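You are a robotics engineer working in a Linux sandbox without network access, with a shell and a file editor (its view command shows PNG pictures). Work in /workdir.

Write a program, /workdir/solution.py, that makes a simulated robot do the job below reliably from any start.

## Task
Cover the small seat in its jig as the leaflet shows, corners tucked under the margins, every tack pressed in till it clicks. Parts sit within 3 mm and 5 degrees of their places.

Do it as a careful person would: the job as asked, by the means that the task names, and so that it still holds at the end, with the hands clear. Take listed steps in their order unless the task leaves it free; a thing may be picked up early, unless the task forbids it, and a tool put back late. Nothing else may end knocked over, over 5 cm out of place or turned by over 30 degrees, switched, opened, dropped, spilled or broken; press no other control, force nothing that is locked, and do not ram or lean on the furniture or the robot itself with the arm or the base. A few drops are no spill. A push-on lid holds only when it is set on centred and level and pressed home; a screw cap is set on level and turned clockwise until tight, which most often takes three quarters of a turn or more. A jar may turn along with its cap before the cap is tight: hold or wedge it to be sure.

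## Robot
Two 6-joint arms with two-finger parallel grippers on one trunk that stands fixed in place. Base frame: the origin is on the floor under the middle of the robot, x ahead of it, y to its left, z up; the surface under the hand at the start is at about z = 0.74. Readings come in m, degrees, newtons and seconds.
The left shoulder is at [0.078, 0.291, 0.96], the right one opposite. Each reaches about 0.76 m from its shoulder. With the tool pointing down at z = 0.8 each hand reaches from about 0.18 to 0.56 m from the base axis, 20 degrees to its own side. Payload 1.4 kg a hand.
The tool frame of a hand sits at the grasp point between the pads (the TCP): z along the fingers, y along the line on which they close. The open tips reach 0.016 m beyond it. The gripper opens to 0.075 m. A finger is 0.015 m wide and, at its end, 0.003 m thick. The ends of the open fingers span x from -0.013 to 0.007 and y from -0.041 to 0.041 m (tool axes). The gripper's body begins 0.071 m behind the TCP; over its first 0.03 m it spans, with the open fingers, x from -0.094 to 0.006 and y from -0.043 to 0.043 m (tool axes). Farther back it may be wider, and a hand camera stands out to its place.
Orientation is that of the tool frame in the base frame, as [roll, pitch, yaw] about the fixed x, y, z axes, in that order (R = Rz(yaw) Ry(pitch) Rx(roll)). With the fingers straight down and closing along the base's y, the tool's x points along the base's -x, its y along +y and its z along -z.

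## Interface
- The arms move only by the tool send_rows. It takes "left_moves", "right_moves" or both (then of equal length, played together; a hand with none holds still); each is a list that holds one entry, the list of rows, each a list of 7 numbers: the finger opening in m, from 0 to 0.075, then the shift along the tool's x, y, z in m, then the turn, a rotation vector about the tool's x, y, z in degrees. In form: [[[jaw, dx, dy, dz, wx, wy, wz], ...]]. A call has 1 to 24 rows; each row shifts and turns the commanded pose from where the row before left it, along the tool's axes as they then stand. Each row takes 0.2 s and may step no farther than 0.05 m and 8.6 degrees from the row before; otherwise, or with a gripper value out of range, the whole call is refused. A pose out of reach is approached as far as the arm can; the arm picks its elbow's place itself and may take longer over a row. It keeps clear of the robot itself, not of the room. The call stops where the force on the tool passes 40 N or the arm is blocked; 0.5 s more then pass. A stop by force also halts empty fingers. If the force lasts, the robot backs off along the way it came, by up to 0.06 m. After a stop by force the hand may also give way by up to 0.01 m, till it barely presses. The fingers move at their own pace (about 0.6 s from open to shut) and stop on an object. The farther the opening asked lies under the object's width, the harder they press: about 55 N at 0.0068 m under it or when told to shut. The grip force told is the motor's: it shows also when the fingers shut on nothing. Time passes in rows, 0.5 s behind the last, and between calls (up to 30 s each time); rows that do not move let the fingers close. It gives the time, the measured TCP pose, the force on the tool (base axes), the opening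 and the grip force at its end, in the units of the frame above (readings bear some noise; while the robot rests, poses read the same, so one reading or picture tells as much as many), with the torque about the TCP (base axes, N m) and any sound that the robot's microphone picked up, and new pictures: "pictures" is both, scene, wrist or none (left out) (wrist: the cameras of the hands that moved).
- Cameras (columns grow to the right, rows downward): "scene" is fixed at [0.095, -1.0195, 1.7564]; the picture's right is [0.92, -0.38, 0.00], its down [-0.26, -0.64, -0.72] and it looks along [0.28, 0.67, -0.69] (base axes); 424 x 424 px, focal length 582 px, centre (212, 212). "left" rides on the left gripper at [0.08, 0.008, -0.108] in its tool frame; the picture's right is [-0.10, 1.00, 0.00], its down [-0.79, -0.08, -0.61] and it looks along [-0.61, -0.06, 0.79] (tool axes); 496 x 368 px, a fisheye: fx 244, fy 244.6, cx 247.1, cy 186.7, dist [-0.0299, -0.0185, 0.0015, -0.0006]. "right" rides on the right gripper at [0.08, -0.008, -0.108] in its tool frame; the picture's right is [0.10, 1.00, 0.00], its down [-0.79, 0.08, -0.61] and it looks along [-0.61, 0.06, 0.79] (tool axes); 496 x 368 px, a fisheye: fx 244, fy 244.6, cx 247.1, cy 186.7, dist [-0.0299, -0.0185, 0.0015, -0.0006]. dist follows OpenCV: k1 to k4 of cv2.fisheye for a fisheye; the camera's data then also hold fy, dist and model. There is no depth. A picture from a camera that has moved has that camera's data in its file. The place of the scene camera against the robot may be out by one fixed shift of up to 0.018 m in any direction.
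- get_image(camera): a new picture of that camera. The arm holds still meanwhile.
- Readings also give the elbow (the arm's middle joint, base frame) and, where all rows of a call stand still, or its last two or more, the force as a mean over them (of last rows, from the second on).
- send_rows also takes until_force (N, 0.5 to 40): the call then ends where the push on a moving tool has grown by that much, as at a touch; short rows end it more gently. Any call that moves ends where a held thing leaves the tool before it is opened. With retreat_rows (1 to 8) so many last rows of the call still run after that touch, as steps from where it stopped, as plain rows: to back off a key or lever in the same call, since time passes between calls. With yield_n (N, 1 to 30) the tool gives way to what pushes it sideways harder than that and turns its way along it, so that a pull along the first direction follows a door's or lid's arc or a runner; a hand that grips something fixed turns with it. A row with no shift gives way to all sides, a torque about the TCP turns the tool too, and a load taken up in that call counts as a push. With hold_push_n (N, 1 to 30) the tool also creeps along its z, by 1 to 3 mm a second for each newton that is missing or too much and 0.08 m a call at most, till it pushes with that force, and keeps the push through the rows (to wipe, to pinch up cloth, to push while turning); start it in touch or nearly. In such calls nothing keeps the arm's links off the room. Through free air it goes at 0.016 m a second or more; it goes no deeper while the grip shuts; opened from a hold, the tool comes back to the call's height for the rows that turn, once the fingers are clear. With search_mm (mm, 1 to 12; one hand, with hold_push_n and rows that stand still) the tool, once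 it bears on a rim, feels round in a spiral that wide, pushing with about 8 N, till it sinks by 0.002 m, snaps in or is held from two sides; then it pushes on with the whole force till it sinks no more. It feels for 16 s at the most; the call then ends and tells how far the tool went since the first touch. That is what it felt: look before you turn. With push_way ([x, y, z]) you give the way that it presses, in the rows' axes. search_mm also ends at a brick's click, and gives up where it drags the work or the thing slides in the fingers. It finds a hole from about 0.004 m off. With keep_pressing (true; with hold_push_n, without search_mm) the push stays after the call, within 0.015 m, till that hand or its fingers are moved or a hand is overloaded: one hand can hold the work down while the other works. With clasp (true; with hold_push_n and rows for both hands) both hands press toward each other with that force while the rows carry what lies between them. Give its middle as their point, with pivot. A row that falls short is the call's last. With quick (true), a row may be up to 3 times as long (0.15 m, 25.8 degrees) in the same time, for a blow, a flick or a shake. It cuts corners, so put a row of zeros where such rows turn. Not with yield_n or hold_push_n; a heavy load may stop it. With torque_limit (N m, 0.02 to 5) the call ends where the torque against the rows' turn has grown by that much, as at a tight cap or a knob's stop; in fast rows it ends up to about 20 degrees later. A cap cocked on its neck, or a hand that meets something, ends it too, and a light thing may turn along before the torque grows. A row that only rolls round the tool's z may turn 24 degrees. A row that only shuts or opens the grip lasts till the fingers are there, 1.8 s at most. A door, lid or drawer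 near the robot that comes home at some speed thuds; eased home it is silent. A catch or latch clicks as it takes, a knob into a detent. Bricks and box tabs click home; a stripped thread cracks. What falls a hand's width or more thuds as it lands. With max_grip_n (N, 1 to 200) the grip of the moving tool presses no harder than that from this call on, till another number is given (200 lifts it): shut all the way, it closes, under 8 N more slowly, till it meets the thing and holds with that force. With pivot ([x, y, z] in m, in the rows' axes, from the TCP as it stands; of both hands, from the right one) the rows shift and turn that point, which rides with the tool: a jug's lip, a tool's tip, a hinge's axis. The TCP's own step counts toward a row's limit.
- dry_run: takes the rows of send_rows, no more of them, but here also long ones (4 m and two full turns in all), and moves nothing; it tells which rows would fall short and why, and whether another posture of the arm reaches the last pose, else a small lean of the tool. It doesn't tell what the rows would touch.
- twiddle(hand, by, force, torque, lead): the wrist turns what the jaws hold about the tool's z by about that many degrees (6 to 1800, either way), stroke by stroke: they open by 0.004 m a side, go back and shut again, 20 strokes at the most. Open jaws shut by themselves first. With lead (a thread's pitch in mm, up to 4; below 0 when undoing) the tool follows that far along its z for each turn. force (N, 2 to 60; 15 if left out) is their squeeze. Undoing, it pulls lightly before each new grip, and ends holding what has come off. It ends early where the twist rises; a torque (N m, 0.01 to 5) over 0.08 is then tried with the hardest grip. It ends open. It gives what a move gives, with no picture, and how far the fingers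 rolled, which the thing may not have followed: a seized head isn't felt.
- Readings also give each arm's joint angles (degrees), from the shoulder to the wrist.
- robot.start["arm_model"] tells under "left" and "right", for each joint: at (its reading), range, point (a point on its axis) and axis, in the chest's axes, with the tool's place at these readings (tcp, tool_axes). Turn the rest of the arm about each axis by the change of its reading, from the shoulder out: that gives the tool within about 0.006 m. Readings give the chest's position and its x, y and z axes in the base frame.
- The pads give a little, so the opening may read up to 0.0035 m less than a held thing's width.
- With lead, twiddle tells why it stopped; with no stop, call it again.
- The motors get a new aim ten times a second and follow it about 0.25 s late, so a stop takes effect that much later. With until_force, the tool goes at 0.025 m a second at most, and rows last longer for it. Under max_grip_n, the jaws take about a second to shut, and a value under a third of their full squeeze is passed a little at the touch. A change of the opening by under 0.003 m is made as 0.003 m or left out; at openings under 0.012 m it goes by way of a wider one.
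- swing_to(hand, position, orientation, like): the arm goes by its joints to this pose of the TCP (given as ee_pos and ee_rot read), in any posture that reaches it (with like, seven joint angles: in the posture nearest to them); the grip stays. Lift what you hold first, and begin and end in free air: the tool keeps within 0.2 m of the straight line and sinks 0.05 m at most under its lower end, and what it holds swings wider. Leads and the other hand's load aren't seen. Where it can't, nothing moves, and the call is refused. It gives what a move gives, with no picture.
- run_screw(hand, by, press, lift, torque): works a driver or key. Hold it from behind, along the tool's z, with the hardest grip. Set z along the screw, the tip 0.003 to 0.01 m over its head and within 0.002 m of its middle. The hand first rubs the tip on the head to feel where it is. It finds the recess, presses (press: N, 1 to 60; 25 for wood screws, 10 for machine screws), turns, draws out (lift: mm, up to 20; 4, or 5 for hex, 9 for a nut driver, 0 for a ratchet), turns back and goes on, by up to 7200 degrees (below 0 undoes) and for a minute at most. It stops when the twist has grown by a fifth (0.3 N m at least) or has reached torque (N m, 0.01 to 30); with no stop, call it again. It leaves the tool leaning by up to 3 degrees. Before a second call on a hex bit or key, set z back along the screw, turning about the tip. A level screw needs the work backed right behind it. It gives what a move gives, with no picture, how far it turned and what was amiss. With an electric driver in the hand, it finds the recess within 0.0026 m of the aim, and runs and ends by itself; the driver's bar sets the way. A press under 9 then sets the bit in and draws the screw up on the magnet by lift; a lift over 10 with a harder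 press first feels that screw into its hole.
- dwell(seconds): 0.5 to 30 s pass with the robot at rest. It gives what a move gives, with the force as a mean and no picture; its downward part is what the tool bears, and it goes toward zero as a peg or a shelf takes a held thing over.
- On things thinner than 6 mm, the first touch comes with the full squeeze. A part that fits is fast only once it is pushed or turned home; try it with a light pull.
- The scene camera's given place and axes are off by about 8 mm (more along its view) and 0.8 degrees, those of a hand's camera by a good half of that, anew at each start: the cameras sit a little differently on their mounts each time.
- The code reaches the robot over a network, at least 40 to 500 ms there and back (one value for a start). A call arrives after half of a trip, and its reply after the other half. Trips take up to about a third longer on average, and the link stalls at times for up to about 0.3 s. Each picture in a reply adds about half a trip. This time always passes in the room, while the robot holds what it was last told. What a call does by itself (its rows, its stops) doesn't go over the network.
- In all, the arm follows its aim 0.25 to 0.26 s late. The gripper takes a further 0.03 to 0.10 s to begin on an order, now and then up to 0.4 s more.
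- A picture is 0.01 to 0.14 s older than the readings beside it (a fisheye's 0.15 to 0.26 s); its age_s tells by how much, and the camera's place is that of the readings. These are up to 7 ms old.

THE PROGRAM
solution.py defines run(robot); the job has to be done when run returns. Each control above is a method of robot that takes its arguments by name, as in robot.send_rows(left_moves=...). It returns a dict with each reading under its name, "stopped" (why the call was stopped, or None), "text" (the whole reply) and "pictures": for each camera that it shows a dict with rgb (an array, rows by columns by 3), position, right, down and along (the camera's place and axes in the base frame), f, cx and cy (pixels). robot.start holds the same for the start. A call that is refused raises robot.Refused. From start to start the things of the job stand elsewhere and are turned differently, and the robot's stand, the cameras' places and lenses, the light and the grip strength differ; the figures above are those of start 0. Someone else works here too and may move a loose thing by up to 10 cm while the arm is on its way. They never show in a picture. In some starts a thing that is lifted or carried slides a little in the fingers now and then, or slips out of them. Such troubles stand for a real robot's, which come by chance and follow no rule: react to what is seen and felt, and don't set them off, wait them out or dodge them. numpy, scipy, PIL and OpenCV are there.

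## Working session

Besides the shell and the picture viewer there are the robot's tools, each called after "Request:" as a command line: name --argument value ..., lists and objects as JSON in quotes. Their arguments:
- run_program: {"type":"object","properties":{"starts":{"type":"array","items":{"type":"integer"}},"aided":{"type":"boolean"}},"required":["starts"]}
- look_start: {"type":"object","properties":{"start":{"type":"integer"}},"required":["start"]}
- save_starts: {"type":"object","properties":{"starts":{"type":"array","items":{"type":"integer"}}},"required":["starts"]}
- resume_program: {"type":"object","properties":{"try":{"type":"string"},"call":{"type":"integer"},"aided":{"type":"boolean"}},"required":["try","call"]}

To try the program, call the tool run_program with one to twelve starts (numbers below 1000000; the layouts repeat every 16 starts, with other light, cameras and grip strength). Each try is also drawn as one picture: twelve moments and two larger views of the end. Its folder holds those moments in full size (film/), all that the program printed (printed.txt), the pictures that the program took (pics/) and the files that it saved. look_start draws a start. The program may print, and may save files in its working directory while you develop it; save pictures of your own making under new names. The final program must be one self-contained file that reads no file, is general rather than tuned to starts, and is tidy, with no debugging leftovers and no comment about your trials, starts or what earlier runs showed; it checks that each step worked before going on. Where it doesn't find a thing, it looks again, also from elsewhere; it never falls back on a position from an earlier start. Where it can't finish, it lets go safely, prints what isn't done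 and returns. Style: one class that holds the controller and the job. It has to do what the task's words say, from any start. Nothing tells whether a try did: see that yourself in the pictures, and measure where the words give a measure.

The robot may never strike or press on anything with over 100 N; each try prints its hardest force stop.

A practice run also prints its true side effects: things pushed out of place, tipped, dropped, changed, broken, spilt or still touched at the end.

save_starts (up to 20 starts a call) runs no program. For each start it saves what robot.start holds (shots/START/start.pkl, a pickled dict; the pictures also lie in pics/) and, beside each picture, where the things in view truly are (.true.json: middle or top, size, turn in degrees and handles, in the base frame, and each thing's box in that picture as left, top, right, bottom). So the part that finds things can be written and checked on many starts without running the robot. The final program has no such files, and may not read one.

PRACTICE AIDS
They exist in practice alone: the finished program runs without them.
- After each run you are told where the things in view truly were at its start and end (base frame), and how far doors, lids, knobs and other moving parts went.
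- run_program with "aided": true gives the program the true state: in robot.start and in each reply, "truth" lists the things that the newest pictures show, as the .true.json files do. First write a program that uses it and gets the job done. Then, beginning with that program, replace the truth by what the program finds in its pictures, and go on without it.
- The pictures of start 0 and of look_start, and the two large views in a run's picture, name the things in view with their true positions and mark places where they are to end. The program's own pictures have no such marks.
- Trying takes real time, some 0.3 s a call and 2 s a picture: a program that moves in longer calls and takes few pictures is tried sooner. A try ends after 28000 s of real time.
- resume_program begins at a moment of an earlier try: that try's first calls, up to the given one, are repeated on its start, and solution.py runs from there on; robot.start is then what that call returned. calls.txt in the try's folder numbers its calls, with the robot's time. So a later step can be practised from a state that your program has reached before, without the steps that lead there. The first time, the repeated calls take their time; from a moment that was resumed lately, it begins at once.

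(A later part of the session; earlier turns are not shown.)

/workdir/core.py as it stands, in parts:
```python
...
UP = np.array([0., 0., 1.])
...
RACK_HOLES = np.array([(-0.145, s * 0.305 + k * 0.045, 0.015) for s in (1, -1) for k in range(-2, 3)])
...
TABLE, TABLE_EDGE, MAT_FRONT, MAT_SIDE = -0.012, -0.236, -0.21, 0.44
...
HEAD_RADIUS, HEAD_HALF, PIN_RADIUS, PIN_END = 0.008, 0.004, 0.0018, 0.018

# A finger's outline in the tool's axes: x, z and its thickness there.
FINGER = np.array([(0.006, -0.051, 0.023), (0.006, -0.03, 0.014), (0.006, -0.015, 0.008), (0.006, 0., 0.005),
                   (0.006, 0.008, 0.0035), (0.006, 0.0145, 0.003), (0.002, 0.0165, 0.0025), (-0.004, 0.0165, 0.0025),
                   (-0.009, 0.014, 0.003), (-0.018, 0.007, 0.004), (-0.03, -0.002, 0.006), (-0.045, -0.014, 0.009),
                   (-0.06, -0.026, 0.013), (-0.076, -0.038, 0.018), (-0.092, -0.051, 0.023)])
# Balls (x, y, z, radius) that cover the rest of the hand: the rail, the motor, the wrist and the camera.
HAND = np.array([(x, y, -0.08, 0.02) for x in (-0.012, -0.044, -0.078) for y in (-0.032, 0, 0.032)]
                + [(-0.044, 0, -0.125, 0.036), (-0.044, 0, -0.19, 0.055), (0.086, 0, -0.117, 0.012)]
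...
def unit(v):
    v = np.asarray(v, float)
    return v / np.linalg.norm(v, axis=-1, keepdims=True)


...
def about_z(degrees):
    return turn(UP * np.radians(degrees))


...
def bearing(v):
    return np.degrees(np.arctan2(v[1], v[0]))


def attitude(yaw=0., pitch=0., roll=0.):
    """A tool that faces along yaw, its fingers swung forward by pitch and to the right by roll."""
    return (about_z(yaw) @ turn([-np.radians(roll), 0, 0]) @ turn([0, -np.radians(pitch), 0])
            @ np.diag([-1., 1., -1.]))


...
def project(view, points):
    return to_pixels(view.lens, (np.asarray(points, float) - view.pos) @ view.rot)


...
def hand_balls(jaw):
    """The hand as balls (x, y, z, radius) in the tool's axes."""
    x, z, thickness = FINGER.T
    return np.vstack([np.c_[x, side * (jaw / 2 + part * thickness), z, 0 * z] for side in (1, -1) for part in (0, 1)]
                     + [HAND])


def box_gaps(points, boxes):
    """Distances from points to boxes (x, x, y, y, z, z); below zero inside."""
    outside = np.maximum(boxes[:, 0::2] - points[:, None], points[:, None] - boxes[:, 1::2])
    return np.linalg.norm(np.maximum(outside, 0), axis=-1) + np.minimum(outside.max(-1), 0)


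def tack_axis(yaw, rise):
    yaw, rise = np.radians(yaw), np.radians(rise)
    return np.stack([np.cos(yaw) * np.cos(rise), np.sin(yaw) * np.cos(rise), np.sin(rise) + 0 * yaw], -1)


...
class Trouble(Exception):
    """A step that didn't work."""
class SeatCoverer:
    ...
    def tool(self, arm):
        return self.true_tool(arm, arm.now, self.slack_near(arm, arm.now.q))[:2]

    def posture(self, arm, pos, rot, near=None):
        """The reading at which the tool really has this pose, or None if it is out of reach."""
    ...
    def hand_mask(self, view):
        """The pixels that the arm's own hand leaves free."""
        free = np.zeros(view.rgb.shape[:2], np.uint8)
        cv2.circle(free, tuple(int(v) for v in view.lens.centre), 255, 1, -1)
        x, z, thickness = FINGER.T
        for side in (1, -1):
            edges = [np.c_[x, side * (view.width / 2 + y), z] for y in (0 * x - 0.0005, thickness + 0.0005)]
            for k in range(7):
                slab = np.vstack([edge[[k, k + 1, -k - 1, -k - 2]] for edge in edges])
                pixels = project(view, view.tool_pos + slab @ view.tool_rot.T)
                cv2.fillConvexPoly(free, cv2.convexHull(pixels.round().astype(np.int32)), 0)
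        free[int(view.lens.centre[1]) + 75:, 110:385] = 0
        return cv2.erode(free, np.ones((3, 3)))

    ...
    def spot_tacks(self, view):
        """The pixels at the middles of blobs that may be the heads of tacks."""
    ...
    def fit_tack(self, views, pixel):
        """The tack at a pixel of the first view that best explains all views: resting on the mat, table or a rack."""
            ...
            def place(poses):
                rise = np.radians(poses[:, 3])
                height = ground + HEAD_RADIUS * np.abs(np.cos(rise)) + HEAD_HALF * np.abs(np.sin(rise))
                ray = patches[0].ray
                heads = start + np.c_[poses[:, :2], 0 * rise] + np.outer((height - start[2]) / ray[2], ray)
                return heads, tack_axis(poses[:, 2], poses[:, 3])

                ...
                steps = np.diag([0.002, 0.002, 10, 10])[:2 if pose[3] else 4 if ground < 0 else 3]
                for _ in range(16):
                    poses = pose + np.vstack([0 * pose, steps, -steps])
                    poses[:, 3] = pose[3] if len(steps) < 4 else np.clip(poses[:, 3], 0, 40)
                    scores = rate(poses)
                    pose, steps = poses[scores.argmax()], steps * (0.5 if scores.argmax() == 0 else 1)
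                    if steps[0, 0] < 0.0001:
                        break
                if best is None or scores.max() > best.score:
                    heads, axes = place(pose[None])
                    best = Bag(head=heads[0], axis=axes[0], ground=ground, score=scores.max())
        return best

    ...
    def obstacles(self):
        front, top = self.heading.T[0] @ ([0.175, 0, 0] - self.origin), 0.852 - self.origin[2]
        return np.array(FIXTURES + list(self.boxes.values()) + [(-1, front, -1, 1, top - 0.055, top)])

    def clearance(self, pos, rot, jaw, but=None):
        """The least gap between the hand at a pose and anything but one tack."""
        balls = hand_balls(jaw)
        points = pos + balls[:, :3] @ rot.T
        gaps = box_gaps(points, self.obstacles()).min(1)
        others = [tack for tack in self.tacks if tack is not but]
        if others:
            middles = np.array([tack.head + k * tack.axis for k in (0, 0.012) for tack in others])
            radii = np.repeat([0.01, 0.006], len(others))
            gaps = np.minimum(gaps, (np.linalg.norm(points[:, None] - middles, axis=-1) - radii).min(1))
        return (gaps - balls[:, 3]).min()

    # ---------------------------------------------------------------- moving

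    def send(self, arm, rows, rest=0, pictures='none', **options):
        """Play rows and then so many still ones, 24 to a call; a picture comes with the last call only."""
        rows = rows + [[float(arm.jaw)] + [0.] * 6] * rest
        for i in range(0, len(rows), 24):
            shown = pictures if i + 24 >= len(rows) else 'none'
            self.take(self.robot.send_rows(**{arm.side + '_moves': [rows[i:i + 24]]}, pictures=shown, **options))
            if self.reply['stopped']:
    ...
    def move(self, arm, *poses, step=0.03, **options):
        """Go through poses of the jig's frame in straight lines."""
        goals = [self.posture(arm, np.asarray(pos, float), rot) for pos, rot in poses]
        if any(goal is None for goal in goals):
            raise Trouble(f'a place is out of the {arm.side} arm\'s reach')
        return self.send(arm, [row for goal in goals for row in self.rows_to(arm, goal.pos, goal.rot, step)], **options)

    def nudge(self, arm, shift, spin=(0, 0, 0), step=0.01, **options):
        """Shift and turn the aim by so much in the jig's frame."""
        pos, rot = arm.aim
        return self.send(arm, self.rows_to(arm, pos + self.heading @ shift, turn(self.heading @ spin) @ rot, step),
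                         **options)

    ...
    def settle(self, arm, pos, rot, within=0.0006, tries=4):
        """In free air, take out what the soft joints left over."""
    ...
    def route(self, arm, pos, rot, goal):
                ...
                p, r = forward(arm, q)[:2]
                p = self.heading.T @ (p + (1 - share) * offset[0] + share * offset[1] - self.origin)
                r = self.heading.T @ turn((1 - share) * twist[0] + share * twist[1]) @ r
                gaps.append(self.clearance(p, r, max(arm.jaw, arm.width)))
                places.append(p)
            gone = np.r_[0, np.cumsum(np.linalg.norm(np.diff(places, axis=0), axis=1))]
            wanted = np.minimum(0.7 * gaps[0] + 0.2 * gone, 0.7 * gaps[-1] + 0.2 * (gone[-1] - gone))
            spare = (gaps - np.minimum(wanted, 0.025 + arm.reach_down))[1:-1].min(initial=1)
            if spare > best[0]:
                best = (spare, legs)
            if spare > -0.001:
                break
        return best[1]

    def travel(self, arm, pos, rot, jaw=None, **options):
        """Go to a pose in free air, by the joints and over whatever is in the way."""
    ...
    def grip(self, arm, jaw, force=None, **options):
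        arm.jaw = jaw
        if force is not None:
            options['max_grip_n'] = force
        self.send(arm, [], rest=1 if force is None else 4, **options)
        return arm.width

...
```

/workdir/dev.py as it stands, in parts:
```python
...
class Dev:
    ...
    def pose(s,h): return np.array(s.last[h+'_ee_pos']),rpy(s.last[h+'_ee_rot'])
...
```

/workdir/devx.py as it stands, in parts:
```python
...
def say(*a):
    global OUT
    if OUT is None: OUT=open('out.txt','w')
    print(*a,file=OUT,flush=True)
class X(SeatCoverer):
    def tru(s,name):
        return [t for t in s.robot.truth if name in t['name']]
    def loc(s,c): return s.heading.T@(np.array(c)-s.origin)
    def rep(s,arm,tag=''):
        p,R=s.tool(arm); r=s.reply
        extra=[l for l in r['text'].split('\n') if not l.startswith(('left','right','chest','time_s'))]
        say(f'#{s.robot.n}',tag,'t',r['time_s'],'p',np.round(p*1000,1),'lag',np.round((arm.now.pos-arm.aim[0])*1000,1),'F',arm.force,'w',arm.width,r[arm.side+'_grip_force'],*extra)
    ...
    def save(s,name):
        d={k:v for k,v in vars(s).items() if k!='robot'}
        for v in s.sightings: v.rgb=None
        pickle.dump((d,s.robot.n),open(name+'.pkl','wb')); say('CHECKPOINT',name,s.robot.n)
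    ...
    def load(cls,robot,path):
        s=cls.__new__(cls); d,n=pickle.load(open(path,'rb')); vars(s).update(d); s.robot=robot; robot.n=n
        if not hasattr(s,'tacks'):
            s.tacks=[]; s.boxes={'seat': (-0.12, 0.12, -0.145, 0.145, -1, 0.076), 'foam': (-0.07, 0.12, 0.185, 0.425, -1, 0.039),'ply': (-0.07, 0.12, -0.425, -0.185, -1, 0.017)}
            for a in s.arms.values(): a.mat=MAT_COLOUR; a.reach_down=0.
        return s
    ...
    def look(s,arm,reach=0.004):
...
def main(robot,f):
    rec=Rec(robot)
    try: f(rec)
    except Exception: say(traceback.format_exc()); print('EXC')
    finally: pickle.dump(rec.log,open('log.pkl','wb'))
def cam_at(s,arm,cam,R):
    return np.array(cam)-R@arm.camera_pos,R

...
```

View /workdir/v/a.png

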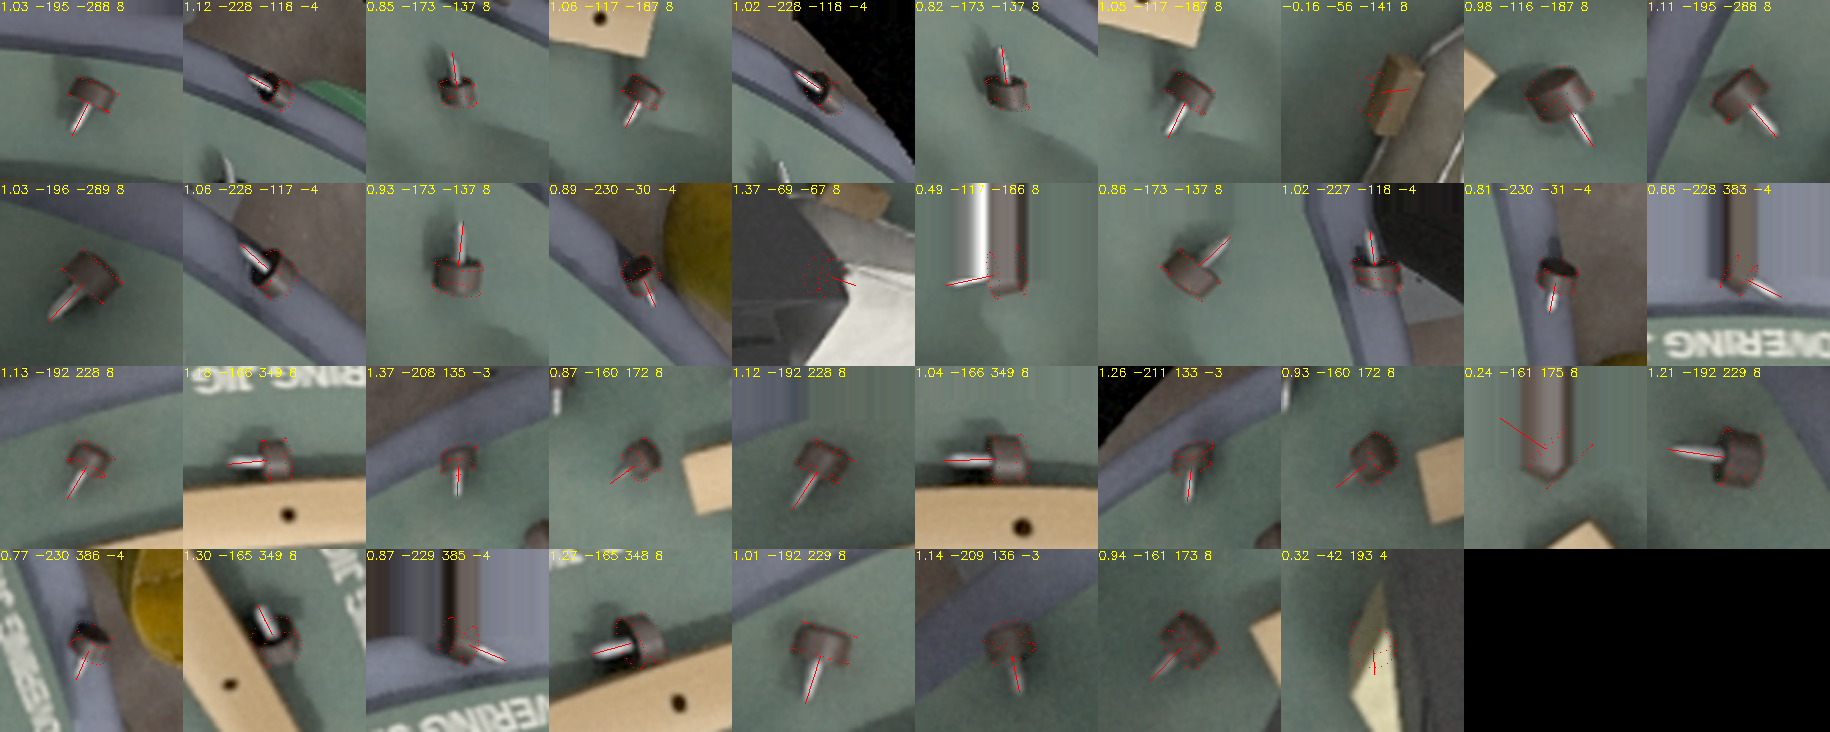

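```bash
cd /workdir; python3 - <<'E'
src=open('core.py').read()
a=src.index("# A finger's outline"); b=src.index("# Balls (x, y, z")
src=src[:a]+'''# A finger's outline in the tool's axes: x, z and its thickness there.
FINGER = np.array([(0.006, -0.051, 0.023), (0.006, -0.03, 0.014), (0.006, -0.015, 0.008), (0.006, -0.006, 0.006),
                   (0.006, 0., 0.0045), (0.006, 0.005, 0.0037), (0.006, 0.01, 0.003), (0.006, 0.0145, 0.0025),
                   (0.002, 0.0165, 0.0025), (-0.004, 0.0165, 0.0025), (-0.009, 0.014, 0.0025), (-0.013, 0.011, 0.003),
                   (-0.018, 0.007, 0.0035), (-0.024, 0.002, 0.0045), (-0.033, -0.005, 0.006), (-0.048, -0.017, 0.009),
                   (-0.07, -0.034, 0.016), (-0.092, -0.051, 0.023)])
'''+src[b:]
src=src.replace("for k in range(7):\n                slab","for k in range(len(FINGER) // 2 - 1):\n                slab")
src=src.replace("        free[int(view.lens.centre[1]) + 75:, 110:385] = 0\n","        free[int(view.lens.centre[1]) + 65:, 100:395] = 0\n")
src=src.replace('''def tack_axis(''','''def tack_gaps(points, tack):
    along = (points - tack.head) @ tack.axis
    across = np.linalg.norm(points - tack.head - along[:, None] * tack.axis, axis=1)
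    outside = np.c_[np.abs(along) - HEAD_HALF, across - HEAD_RADIUS]
    head = np.linalg.norm(np.maximum(outside, 0), axis=1) + np.minimum(outside.max(1), 0)
    return np.minimum(head, np.hypot(along - np.clip(along, 0, PIN_END - PIN_RADIUS), across) - PIN_RADIUS)


def tack_extent(axis, way):
    """How far a tack reaches from the middle of its head along a direction."""
    share = axis @ way
    return max(HEAD_HALF * abs(share) + HEAD_RADIUS * np.sqrt(max(1 - share ** 2, 0)), PIN_END * share)


def finger_extent(rot, way):
    """How far the fingers reach from the tool's point along a direction."""
    return (FINGER[:, :2] @ (way @ rot)[::2]).max()


def tack_axis(''')
src=src.replace('''                if best is None or scores.max() > best.score:
                    heads, axes = place(pose[None])
                    best = Bag(head=heads[0], axis=axes[0], ground=ground, score=scores.max())
''','''                head, axis = (values[0] for values in place(pose[None]))
                inside = min(head[0] - MAT_FRONT, MAT_SIDE - abs(head[1]))
                overlap = -inside if ground == 0 else inside + 0.006 if ground < 0 else 0
                score = scores.max() - 100 * max(overlap - 0.001, 0)
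                if best is None or score > best.score:
                    best = Bag(head=head, axis=axis, ground=ground, score=score)
''')
a=src.index("    def clearance("); b=src.index("    # ---------------------------------------------------------------- moving")
src=src[:a]+'''    def clearance(self, pos, rot, jaw, ground=None):
        """The least gap between the hand at a pose and anything else; a ground that it is meant to graze counts less."""
        balls, boxes = hand_balls(jaw), self.obstacles()
        points = pos + balls[:, :3] @ rot.T
        if ground is not None:
            boxes[np.abs(boxes[:, 5] - ground) < 0.0025, 5] -= 0.003
        gaps = box_gaps(points, boxes).min(1)
        for tack in self.tacks:
            if pos[2] < 0.1 and np.linalg.norm(tack.head - pos) < 0.2:
                gaps = np.minimum(gaps, tack_gaps(points, tack))
        return (gaps - balls[:, 3]).min()

    def reaches(self, arm, pos, rot, rise=0.025):
        """Whether the arm gets to a pose and to one above it with some joint travel to spare."""
        for lift in (0, rise):
            goal = self.posture(arm, pos + lift * UP, rot)
            if goal is None or min((goal.q - arm.low).min(), (arm.high - goal.q).min()) < 0.03:
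                return False
        return True

'''+src[b:]
src+='''
    # ---------------------------------------------------------------- tacks

    def grasps(self, tack):
        """Ways to take a tack, each with its merit: across the head, by the pin or end to end."""
        level = unit(tack.axis * [1, 1, 0] + 1e-9)
        heading = bearing(level)
        if abs(tack.axis[2]) > 0.85:
            ways = [('head', yaw, 0., 0., jaw) for yaw in range(-165, 181, 15) for jaw in (0.028, 0.022)]
        else:
            ways = [(kind, heading + turned + flip, along, aside, jaw) for flip in (0, 180)
                    for kind, turned, places, jaws in (
                        ('head', 0, [(0, 0), (0.003, 0), (-0.003, 0)], (0.028, 0.022)),
                        ('pin', 0, [(0.012, 0), (0.015, 0), (0.018, 0)], (0.014, 0.009)),
                        ('ends', 90, [(0.007, 0), (0.007, 0.003), (0.007, -0.003)], (0.032,)))
                    for along, aside in places for jaw in jaws]
        for kind, yaw, along, aside, jaw in ways:
            point = tack.head + along * tack.axis + aside * np.cross(UP, level)
            depth = min(0.0045 if kind == 'pin' else 0.006, point[2] - tack.ground - 0.0012)
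            for pitch in (-30, -15, 0, 15, 30, 40, 47):
                rot = attitude(yaw, pitch)
                pos = point - rot @ [-0.002 + 0.005 * np.sin(np.radians(pitch)), 0, 0.013]
                pos[2] = point[2] - depth + finger_extent(rot, -UP)
                gap = self.clearance(pos, rot, jaw, tack.ground)
                if gap > -0.0005:
                    merit = (1000 * min(gap, 0.0035) - {'head': 0, 'pin': 1.6, 'ends': 2}[kind] - abs(pitch - 5) / 60
                             - 150 * abs(along * (kind == 'head') + aside) + 20 * jaw)
                    yield Bag(kind=kind, pos=pos, rot=rot, jaw=jaw, yaw=yaw, pitch=pitch, merit=merit)

    def steep_grasp(self, arm, tack, margin=0.002):
        """A grasp with the hand laid back so far that it can then hold the tack pin down, or None."""
        if abs(tack.axis[2]) > 0.1:
            return None
        rot = attitude(bearing(-tack.axis), -STEEP)
        pos = tack.head + tack.axis * (0.0055 - finger_extent(rot, tack.axis))
        pos[2] = tack.ground + 0.0015 + finger_extent(rot, -UP)
        if self.clearance(pos, rot, 0.027, tack.ground) > margin and self.reaches(arm, pos, rot):
            return Bag(kind='head', pos=pos, rot=rot, jaw=0.027)
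        return None
'''
src=src.replace("\n# A finger's outline","STEEP = 33\n\n# A finger's outline",1)
open('core.py','w').write(src)
E
cat > solution.py <<'E'
import sys; sys.path.insert(0,'/workdir')
from devx import *
import time
def job(r):
    s=X.load(r,'/workdir/runs/008_start14/surveyed.pkl'); L,A=s.arms['left'],s.arms['right']
    s.travel(L,s.loc((0.25,0.48,1.0)),attitude(40,0))
    def near(p):
        t=min(s.tru('tack'),key=lambda t:np.linalg.norm(s.loc(t['centre'])-p)); say('   truth',np.round(s.loc(t['centre'])*1000),t['tilt'],t['yaw'])
    def find(views,p):
        v=views[0]; px=min(s.spot_tacks(v),key=lambda q:np.linalg.norm(q-project(v,p))); t=s.fit_tack(views,px)
        say('   tack',np.round(t.head*1000,1),round(bearing(t.axis)),t.axis[2].round(2),t.score.round(2),'mid',np.round((t.head+0.007*t.axis)*1000,1)); near(t.head); return t
    def overhead(p,yaw):
        R=attitude(yaw,-10); s.travel(A,*cam_at(s,A,np.array([p[0],p[1],0.19])-0.04*about_z(yaw)[:,0],R),jaw=0.05,rest=1,pictures='wrist'); return s.look(A)
    def take(g,t,v0,force=25):
        s.travel(A,g.pos+[0,0,0.025],g.rot,jaw=g.jaw,rest=1,pictures='wrist'); v=s.look(A)
        t2=find([v,v0],t.head); g.pos=g.pos+t2.head-t.head
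        s.move(A,(g.pos+[0,0,0.006],g.rot),step=0.01,rest=1); s.settle(A,g.pos+[0,0,0.006],g.rot); s.rep(A,'over')
        s.nudge(A,g.pos-s.tool(A)[0],step=0.004,rest=1); s.rep(A,'down'); say('   want',np.round(g.pos*1000,1))
        s.grip(A,0,force,pictures='wrist'); s.rep(A,'grip'); s.look(A); p,R=s.tool(A)
        held=Bag(head=R.T@(t2.head-p),axis=R.T@t2.axis); say('   held',held.head,held.axis)
        s.tacks=[k for k in s.tacks if k is not t]
        s.nudge(A,[0,0,0.025],rest=1,pictures='wrist'); s.rep(A,'lift'); s.look(A); near(t2.head+[0,0,0.025])
        return held
    v=overhead((-0.17,-0.2),0)
    s.tacks=[t for t in (s.fit_tack([v],p) for p in s.spot_tacks(v)) if t is not None and t.score>0.6 and t.head[0]<-0.1]
    say([np.round(t.head*1000) for t in s.tacks])
    for n,p in enumerate([(-0.173,-0.137,0.008),(-0.228,-0.118,-0.004)]):
        p=np.array(p); v=overhead(p,20); t=find([v],p)
        s.tacks=[k for k in s.tacks if np.linalg.norm(k.head-t.head)>0.012]+[t]
        t0=time.time(); G=sorted(s.grasps(t),key=lambda g:-g.merit); 
        spot=np.array([-0.165,-0.09 if n else -0.06,0.008]); want=-100
        for g in G:
            Rp=about_z(want-bearing(t.axis))@g.rot
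            if s.reaches(A,g.pos,g.rot) and s.reaches(A,spot+[0,0,0.01],Rp): break
        say('grasp',len(G),g,time.time()-t0)
        h=take(g,t,v)
        P=spot-Rp@h.head
        s.travel(A,P+[0,0,0.02],Rp,rest=1,pictures='wrist'); s.look(A); s.move(A,(P+[0,0,0.0005],Rp),step=0.006,rest=1); s.rep(A,'put'); say('   want',P)
        s.grip(A,0.026); s.nudge(A,[0,0,0.03],rest=1,pictures='wrist'); v=s.look(A); t=find([v],spot); s.tacks.append(t)
        g=s.steep_grasp(A,t,-1); say('steep',s.clearance(g.pos,g.rot,g.jaw,0))
        h=take(g,t,v)
        hole=RACK_HOLES[9-n]; R=attitude(-55,52); tip=h.head+PIN_END*h.axis; P=hole-R@tip
        say('rack',R@h.axis,s.clearance(P-[0,0,0.011],R,0.016,0.015))
        s.travel(A,P+[0,0,0.012],R,rest=1,pictures='wrist'); s.look(A); s.move(A,(P+[0,0,0.004],R),rest=1); s.settle(A,P+[0,0,0.004],R); s.rep(A,'over hole'); say('   want',P); near(hole)
        s.nudge(A,[0,0,-0.015],step=0.003,rest=1,pictures='wrist'); s.rep(A,'in'); near(hole)
        s.grip(A,0.026); s.nudge(A,[0,0,0.03],rest=1,pictures='wrist'); s.look(A); near(hole)
        v=overhead(hole,0); t=find([v],hole+[0,0,0.006]); s.tacks.append(t)
    s.save('end')
def run(robot): main(robot,job)
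E
```

```text
(no output)
```

Request:
resume_program --try "008_start14" --call 32 --aided true

```text
start 14: the program ran to its end; ended at 90 s after 13 calls; force stops 0; side effects: none; picture: runs/010_start14/film.png
truly, at the start (base frame, m): firm foam slab middle [0.485, 0.325, 0.775], turned -90.0 degrees; drilled seat ply middle [0.485, -0.285, 0.765], turned -90.0 degrees; press tack middle [0.235, 0.408, 0.748], turned -126.0 degrees; press tack middle [0.301, 0.188, 0.76], turned 25.0 degrees; press tack middle [0.258, 0.161, 0.76], turned -115.0 degrees; press tack middle [0.272, 0.244, 0.76], turned 56.0 degrees; press tack middle [0.294, 0.362, 0.76], turned 170.0 degrees; press tack middle [0.232, -0.104, 0.748], turned 86.0 degrees; press tack middle [0.233, -0.006, 0.748], turned -110.0 degrees; press tack middle [0.282, -0.12, 0.76], turned -53.0 degrees; press tack middle [0.27, -0.271, 0.76], turned 78.0 degrees; press tack middle [0.349, -0.168, 0.76], turned 81.0 degrees; front linen margin middle [0.354, 0.02, 0.812], turned to -35.1 degrees (shut -60.0, open 93.0); front right linen corner middle [0.368, -0.097, 0.811], turned to -35.1 degrees (shut -60.0, open 93.0); front left linen corner middle [0.368, 0.137, 0.811], turned to -35.1 degrees (shut -60.0, open 93.0); left linen margin middle [0.46, 0.151, 0.812], turned to -35.1 degrees (shut -60.0, open 93.0)
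truly, at the end (base frame, m): firm foam slab middle [0.485, 0.325, 0.775], turned -90.0 degrees; drilled seat ply middle [0.485, -0.285, 0.765], turned -90.0 degrees; press tack middle [0.235, 0.408, 0.748], turned -126.0 degrees; press tack middle [0.301, 0.188, 0.76], turned 25.0 degrees; press tack middle [0.258, 0.161, 0.76], turned -115.0 degrees; press tack middle [0.272, 0.244, 0.76], turned 56.0 degrees; press tack middle [0.294, 0.362, 0.76], turned 170.0 degrees; press tack middle [0.232, -0.104, 0.748], turned 86.0 degrees; press tack middle [0.233, -0.006, 0.748], turned -110.0 degrees; press tack middle [0.286, -0.048, 0.76], turned -2.0 degrees; press tack middle [0.27, -0.271, 0.76], turned 78.0 degrees; press tack middle [0.349, -0.168, 0.76], turned 81.0 degrees; front linen margin middle [0.35, 0.02, 0.807], turned to -59.5 degrees (shut -60.0, open 93.0); front right linen corner middle [0.369, -0.097, 0.811], turned to -35.1 degrees (shut -60.0, open 93.0); covering jig middle [0.43, 0.02, 0.753], turned -90.0 degrees; right linen margin middle [0.461, -0.111, 0.812], turned to -35.2 degrees (shut -60.0, open 93.0)
truly, parts that move: front linen margin turns from -60 (shut) to 93 (open) degrees: -35.1 at the start, -60 to -35.1 on the way, -59.5 at the end; front right linen corner turns from -60 (shut) to 93 (open) degrees: -35.1 at the start, -35.1 to -35.1 on the way, -35.1 at the end; front left linen corner turns from -60 (shut) to 93 (open) degrees: -35.1 at the start, -35.1 to -35.1 on the way, -35.1 at the end; left linen margin turns from -60 (shut) to 93 (open) degrees: -35.1 at the start, -35.1 to -35.1 on the way, -35.1 at the end; right linen margin turns from -60 (shut) to 93 (open) degrees: -35.1 at the start, -35.2 to -35.1 on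 the way, -35.2 at the end; back right linen corner turns from -60 (shut) to 93 (open) degrees: -35.1 at the start, -35.1 to -35.1 on the way, -35.1 at the end
EXC
```

```bash
cd /workdir; cat runs/010*/out.txt | cut -c1-250
```

```text
   look right 11 9 9 jump [0.2 0.3 0.3]
[array([-228., -117.,   -4.]), array([-195., -288.,    8.]), array([-229.,  -30.,   -4.]), array([-173., -137.,    8.]), array([-116., -186.,    8.])]
   look right 21 16 16 jump [-0.   0.2 -0.4]
   tack [-172.6 -137.6    8. ] -154 0.0 1.15 mid [-178.9 -140.6    8. ]
   truth [-178. -140.    8.] 91 -53.0
grasp 59 namespace(kind='ends', pos=array([-0.1797, -0.1388,  0.0185]), rot=array([[-0.4325,  0.9016,  0.    ],
       [ 0.9016,  0.4325,  0.    ],
       [ 0.    ,  0.    , -1.    ]]), jaw=0.032, yaw=np.float64(-64.37500002688117), pitch=0, merit=2.0566666666666666) 0.1463642120361328
   look right 3 3 3 jump [-1.  -0.9 -0.3]
   tack [-172.7 -137.8    8. ] -153 0.0 0.97 mid [-178.9 -141.     8. ]
   truth [-178. -140.    8.] 91 -53.0
#38 over t 73.5 p [-179.6 -138.9   24.6] lag [0.6 1.5 1.2] F [-0.1  0.1  0.4] w 0.0324 0.1
#39 down t 74.8 p [-179.6 -139.1   18.3] lag [0.7 1.4 1. ] F [0.5 0.4 0.2] w 0.0324 0.2
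   want [-179.9 -139.1   18.5]
#40 grip t 76.9 p [-180.  -140.3   17.5] lag [0.3 0.2 0.1] F [-0.3 -0.9  0.8] w 0.0212 20.7
   look right 4 3 3 jump [-0.2 -0.1  0. ]
   held [-0.001   0.0078  0.0095] [-0.0272 -0.9996 -0.002 ]
#41 lift t 78.6 p [-182.1 -140.8   40. ] lag [-1.5 -0.4 -2.3] F [ 1.  -0.7 -0.7] w 0.0212 20.7
   look right 4 3 3 jump [-0.1 -0.4 -0.2]
   truth [-182. -142.   30.] 91 -60.0
   look right 11 8 8 jump [-1.3  0.5 -0.5]
#43 put t 85.7 p [-174.4  -68.2   37.1] lag [-7.  -0.8 19.2] F [-4.1 -1.8 12.1] w 0.0212 20.3 heard: thud
   want [-0.1673 -0.0675  0.0175]
   look right 12 9 9 jump [ 0.  -0.1 -0.1]
   tack [-172.7  -61.4    8. ] -101 0.0 1.08 mid [-174.1  -68.3    8. ]
   truth [-174.  -68.    8.] 91 -2.0
Traceback (most recent call last):
  File "/workdir/devx.py", line 72, in main
    try: f(rec)
         ~^^^^^
  File "solution.py", line 40, in job
    g=s.steep_grasp(A,t,-1); say('steep',s.clearance(g.pos,g.rot,g.jaw,0))
                                                     ^^^^^
AttributeError: 'NoneType' object has no attribute 'pos'
```

```bash
cd /workdir; python3 - <<'E'
src=open('core.py').read()
src=src.replace('''            if spare > best[0]:
                best = (spare, legs)
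            if spare > -0.001:
                break
        return best[1]
''','''            if spare > best[0] and min(gaps[1:]) > min(0, gaps[0]):
                best = (spare, legs)
                if spare > -0.001:
                    break
        if best[1] is None:
            raise Trouble(f'the {arm.side} hand has no clear way')
        return best[1]
''')
src+='''
    def lay_bys(self, arm):
        """Free places on the mat, the handiest first, where a tack would lie right for the arm's steep grasp."""
        side = 1 if arm.side == 'left' else -1
        spots = [(x, y) for x in (-0.175, -0.16, -0.185, -0.1, -0.08) for y in np.arange(-0.4, 0.41, 0.025)]
        spots.sort(key=lambda spot: abs(spot[0] + 0.175) + 0.3 * abs(spot[1] - side * 0.08))
        for x, y in spots:
            head = np.array([x, y, HEAD_RADIUS])
            near = min([np.linalg.norm(tack.head - head) for tack in self.tacks], default=1)
            if near < 0.04 or box_gaps(head[None], self.obstacles()[2:]).min() < 0.022:
                continue
            for yaw in (90, -90, 75, -75, 105, -105, 60, -60, 120, -120, 140, -140, 180):
                tack = Bag(head=head, axis=tack_axis(yaw, 0), ground=0.)
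                if all(self.steep_grasp(arm, Bag(head=head + shift, axis=tack_axis(yaw + turned, 0), ground=0.))
                       for shift, turned in ((0, 0), ([0.005, 0, 0], 7), ([-0.005, 0, 0], -7), ([0.005, 0, 0], -7))):
                    yield tack

    def lay_down(self, arm, held, place):
        """The tool's pose that lays a held tack on its side at a place, or None."""
        for pitch, rise in sorted(((pitch, np.degrees(np.arcsin((attitude(0, pitch) @ held.axis)[2])))
                                   for pitch in (0, 15, -15, 30, -30, 40, 47)), key=lambda pair: abs(pair[1]) // 5):
            if not -8 < rise < 22:
                continue
            rot = attitude(bearing(place.axis) - bearing(attitude(0, pitch) @ held.axis), pitch)
            pos = place.head - rot @ held.head
            pos[2] = 0.001 + max(tack_extent(rot @ held.axis, -UP) - (rot @ held.head)[2], finger_extent(rot, -UP))
            if self.clearance(pos, rot, 0.034, 0.) > 0.0025 and self.reaches(arm, pos, rot):
                return pos, rot
        return None

    def stand_pose(self, arm, held, hole):
        """The tool's pose that has a held tack's point at the mouth of a rack's hole, or None."""
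        pitch = min(np.degrees(np.arctan2(held.axis[0], held.axis[2])), 53)
        radial = bearing(hole - self.heading.T @ (arm.points[0] - self.origin))
        for turned in (0, 20, -20, 40, -40, 55, -55, 70, -70):
            rot = attitude(radial + turned, pitch)
            pos = hole - rot @ (held.head + PIN_END * held.axis)
            if (min(self.clearance(pos + z * UP, rot, 0.027, hole[2]) for z in (-0.011, 0.02)) > 0.002
                    and self.reaches(arm, pos - 0.011 * UP, rot, 0.035)):
                return pos, rot
        return None
'''
open('core.py','w').write(src)
s=open('solution.py').read()
a=s.index("        spot=np.array("); b=s.index("        say('grasp'")
s=s[:a]+'''        def plan():
            for g in G:
                if not s.reaches(A,g.pos,g.rot): continue
                held=Bag(head=g.rot.T@(t.head-g.pos),axis=g.rot.T@t.axis)
                for place in s.lay_bys(A):
                    if s.lay_down(A,held,place): return g,place
        g,place=plan(); spot=place.head; say(place)
'''+s[b:]
s=s.replace("        P=spot-Rp@h.head\n","        P,Rp=s.lay_down(A,h,place)\n")
s=s.replace("R=attitude(-55,52); tip=h.head+PIN_END*h.axis; P=hole-R@tip","P,R=s.stand_pose(A,h,hole)")
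s=s.replace("    for n,p in enumerate([(-0.173,-0.137,0.008),(-0.228,-0.118,-0.004)]):","    for n,p in enumerate([(-0.173,-0.137,0.008),(-0.228,-0.118,-0.004),(-0.195,-0.288,0.008)]):")
open('solution.py','w').write(s)
E
```

```text
(no output)
```

Request:
resume_program --try "008_start14" --call 32 --aided true

```text
start 14: the program ran to its end; ended at 64 s after 2 calls; force stops 0; side effects: none; picture: runs/011_start14/film.png
truly, at the start (base frame, m): firm foam slab middle [0.485, 0.325, 0.775], turned -90.0 degrees; drilled seat ply middle [0.485, -0.285, 0.765], turned -90.0 degrees; press tack middle [0.235, 0.408, 0.748], turned -126.0 degrees; press tack middle [0.301, 0.188, 0.76], turned 25.0 degrees; press tack middle [0.258, 0.161, 0.76], turned -115.0 degrees; press tack middle [0.272, 0.244, 0.76], turned 56.0 degrees; press tack middle [0.294, 0.362, 0.76], turned 170.0 degrees; press tack middle [0.232, -0.104, 0.748], turned 86.0 degrees; press tack middle [0.233, -0.006, 0.748], turned -110.0 degrees; press tack middle [0.282, -0.12, 0.76], turned -53.0 degrees; press tack middle [0.27, -0.271, 0.76], turned 78.0 degrees; press tack middle [0.349, -0.168, 0.76], turned 81.0 degrees; front linen margin middle [0.354, 0.02, 0.812], turned to -35.1 degrees (shut -60.0, open 93.0); front right linen corner middle [0.368, -0.097, 0.811], turned to -35.1 degrees (shut -60.0, open 93.0); front left linen corner middle [0.368, 0.137, 0.811], turned to -35.1 degrees (shut -60.0, open 93.0); left linen margin middle [0.46, 0.151, 0.812], turned to -35.1 degrees (shut -60.0, open 93.0)
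truly, at the end (base frame, m): firm foam slab middle [0.485, 0.325, 0.775], turned -90.0 degrees; drilled seat ply middle [0.485, -0.285, 0.765], turned -90.0 degrees; press tack middle [0.235, 0.408, 0.748], turned -126.0 degrees; press tack middle [0.301, 0.188, 0.76], turned 25.0 degrees; press tack middle [0.258, 0.161, 0.76], turned -115.0 degrees; press tack middle [0.272, 0.244, 0.76], turned 56.0 degrees; press tack middle [0.294, 0.362, 0.76], turned 170.0 degrees; press tack middle [0.232, -0.104, 0.748], turned 86.0 degrees; press tack middle [0.233, -0.006, 0.748], turned -110.0 degrees; press tack middle [0.282, -0.12, 0.76], turned -53.0 degrees; press tack middle [0.27, -0.271, 0.76], turned 78.0 degrees; press tack middle [0.349, -0.168, 0.76], turned 81.0 degrees; front right linen corner middle [0.368, -0.097, 0.811], turned to -35.1 degrees (shut -60.0, open 93.0); right linen margin middle [0.46, -0.111, 0.812], turned to -35.1 degrees (shut -60.0, open 93.0); front linen margin middle [0.354, 0.02, 0.812], turned to -35.1 degrees (shut -60.0, open 93.0); covering jig middle [0.43, 0.02, 0.753], turned -90.0 degrees
truly, parts that move: front linen margin turns from -60 (shut) to 93 (open) degrees: -35.1 at the start, -35.1 to -35.1 on the way, -35.1 at the end; front right linen corner turns from -60 (shut) to 93 (open) degrees: -35.1 at the start, -35.1 to -35.1 on the way, -35.1 at the end; front left linen corner turns from -60 (shut) to 93 (open) degrees: -35.1 at the start, -35.1 to -35.1 on the way, -35.1 at the end; left linen margin turns from -60 (shut) to 93 (open) degrees: -35.1 at the start, -35.1 to -35.1 on the way, -35.1 at the end; right linen margin turns from -60 (shut) to 93 (open) degrees: -35.1 at the start, -35.1 to -35.1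 on the way, -35.1 at the end; back right linen corner turns from -60 (shut) to 93 (open) degrees: -35.1 at the start, -35.1 to -35.1 on the way, -35.1 at the end
EXC
```

```bash
cd /workdir; grep -v "  look" runs/011*/out.txt | cut -c1-200
```

```text
[array([-228., -117.,   -4.]), array([-195., -288.,    8.]), array([-229.,  -30.,   -4.]), array([-173., -137.,    8.]), array([-116., -186.,    8.])]
Traceback (most recent call last):
  File "/workdir/devx.py", line 72, in main
    try: f(rec)
         ~^^^^^
  File "solution.py", line 28, in job
    p=np.array(p); v=overhead(p,20); t=find([v],p)
                     ~~~~~~~~^^^^^^
  File "solution.py", line 13, in overhead
    R=attitude(yaw,-10); s.travel(A,*cam_at(s,A,np.array([p[0],p[1],0.19])-0.04*about_z(yaw)[:,0],R),jaw=0.05,rest=1,pictures='wrist'); return s.look(A)
                         ~~~~~~~~^^^^^^^^^^^^^^^^^^^^^^^^^^^^^^^^^^^^^^^^^^^^^^^^^^^^^^^^^^^^^^^^^^^^^^^^^^^^^^^^^^^^^^^^^^^^^^^^^^^^^
  File "/workdir/core.py", line 730, in travel
    for leg in self.route(arm, pos, rot, goal):
               ~~~~~~~~~~^^^^^^^^^^^^^^^^^^^^^
  File "/workdir/core.py", line 718, in route
    raise Trouble(f'the {arm.side} hand has no clear way')
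core.Trouble: the right hand has no clear way
```

```bash
cd /workdir; python3 - <<'E'
src=open('core.py').read()
src=src.replace('''    # ---------------------------------------------------------------- moving
''','''    def radial(self, arm, point):
        """The bearing of a point from the arm's foot."""
        return bearing(point - self.heading.T @ (arm.points[0] - self.origin))

    def vantage(self, arm, point, distance=0.19, turns=(0, 30, -30, 60, -60, 90, -90)):
        """A free pose from which the hand's camera looks down on a point, or None."""
        for pitch, farther in ((-5, 0), (-5, 0.03), (10, 0.02), (10, 0.06), (25, 0.06), (25, 0.1), (35, 0.13)):
            for turned in turns:
                rot = attitude(self.radial(arm, point) + turned, pitch)
                pos = point - rot @ (arm.camera_pos + (distance + farther) * np.array([-0.33, 0, 0.944]))
                if self.clearance(pos, rot, 0.06) > 0.012 and self.reaches(arm, pos, rot, 0):
                    return pos, rot
        return None

    # ---------------------------------------------------------------- moving
''')
src=src.replace("        for lift in (0, rise):","        for lift in {0, rise}:")
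src=src.replace('''        radial = bearing(hole - self.heading.T @ (arm.points[0] - self.origin))
''','').replace("attitude(radial + turned, pitch)","attitude(self.radial(arm, hole) + turned, pitch)")
open('core.py','w').write(src)
s=open('solution.py').read()
a=s.index("        R=attitude(yaw,-10)"); b=s.index("    def take(")
s=s[:a]+"        s.travel(A,*s.vantage(A,np.array([p[0],p[1],0.])),jaw=0.05,rest=1,pictures='wrist'); return s.look(A)\n"+s[b:]
open('solution.py','w').write(s)
E
```

```text
(no output)
```

Request:
resume_program --try "008_start14" --call 32 --aided true

```text
start 14: the program ran to its end; ended at 269 s after 97 calls; force stops 0; side effects: none; picture: runs/012_start14/film.png
truly, at the start (base frame, m): firm foam slab middle [0.485, 0.325, 0.775], turned -90.0 degrees; drilled seat ply middle [0.485, -0.285, 0.765], turned -90.0 degrees; press tack middle [0.235, 0.408, 0.748], turned -126.0 degrees; press tack middle [0.301, 0.188, 0.76], turned 25.0 degrees; press tack middle [0.258, 0.161, 0.76], turned -115.0 degrees; press tack middle [0.272, 0.244, 0.76], turned 56.0 degrees; press tack middle [0.294, 0.362, 0.76], turned 170.0 degrees; press tack middle [0.232, -0.104, 0.748], turned 86.0 degrees; press tack middle [0.233, -0.006, 0.748], turned -110.0 degrees; press tack middle [0.282, -0.12, 0.76], turned -53.0 degrees; press tack middle [0.27, -0.271, 0.76], turned 78.0 degrees; press tack middle [0.349, -0.168, 0.76], turned 81.0 degrees; front linen margin middle [0.354, 0.02, 0.812], turned to -35.1 degrees (shut -60.0, open 93.0); front right linen corner middle [0.368, -0.097, 0.811], turned to -35.1 degrees (shut -60.0, open 93.0); front left linen corner middle [0.368, 0.137, 0.811], turned to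 -35.1 degrees (shut -60.0, open 93.0); left linen margin middle [0.46, 0.151, 0.812], turned to -35.1 degrees (shut -60.0, open 93.0)
truly, at the end (base frame, m): firm foam slab middle [0.485, 0.325, 0.775], turned -90.0 degrees; drilled seat ply middle [0.485, -0.285, 0.765], turned -90.0 degrees; press tack middle [0.235, 0.408, 0.748], turned -126.0 degrees; press tack middle [0.301, 0.188, 0.76], turned 25.0 degrees; press tack middle [0.258, 0.161, 0.76], turned -121.0 degrees; press tack middle [0.272, 0.244, 0.76], turned 56.0 degrees; press tack middle [0.294, 0.362, 0.76], turned 170.0 degrees; press tack middle [0.316, -0.24, 0.766], turned -94.0 degrees; press tack middle [0.233, -0.006, 0.748], turned -110.0 degrees; press tack middle [0.315, -0.194, 0.766], turned -106.0 degrees; press tack middle [0.376, -0.239, 0.758], turned 20.0 degrees; press tack middle [0.349, -0.168, 0.76], turned 81.0 degrees; front right linen corner middle [0.368, -0.097, 0.811], turned to -35.2 degrees (shut -60.0, open 93.0); right linen margin middle [0.46, -0.111, 0.812], turned to -35.2 degrees (shut -60.0, open 93.0); back right linen corner middle [0.552, -0.097, 0.811], turned to -35.2 degrees (shut -60.0, open 93.0); front linen margin middle [0.354, 0.02, 0.812], turned to -35.2 degrees (shut -60.0, open 93.0)
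truly, parts that move: front linen margin turns from -60 (shut) to 93 (open) degrees: -35.1 at the start, -35.2 to -35.1 on the way, -35.2 at the end; front right linen corner turns from -60 (shut) to 93 (open) degrees: -35.1 at the start, -35.2 to -35.1 on the way, -35.2 at the end; front left linen corner turns from -60 (shut) to 93 (open) degrees: -35.1 at the start, -35.2 to -35.1 on the way, -35.2 at the end; left linen margin turns from -60 (shut) to 93 (open) degrees: -35.1 at the start, -35.1 to -35.1 on the way, -35.1 at the end; right linen margin turns from -60 (shut) to 93 (open) degrees: -35.1 at the start, -35.2 to -35.1 on the way, -35.2 at the end; back right linen corner turns from -60 (shut) to 93 (open) degrees: -35.1 at the start, -35.2 to -35.1 on the way, -35.2 at the end
```

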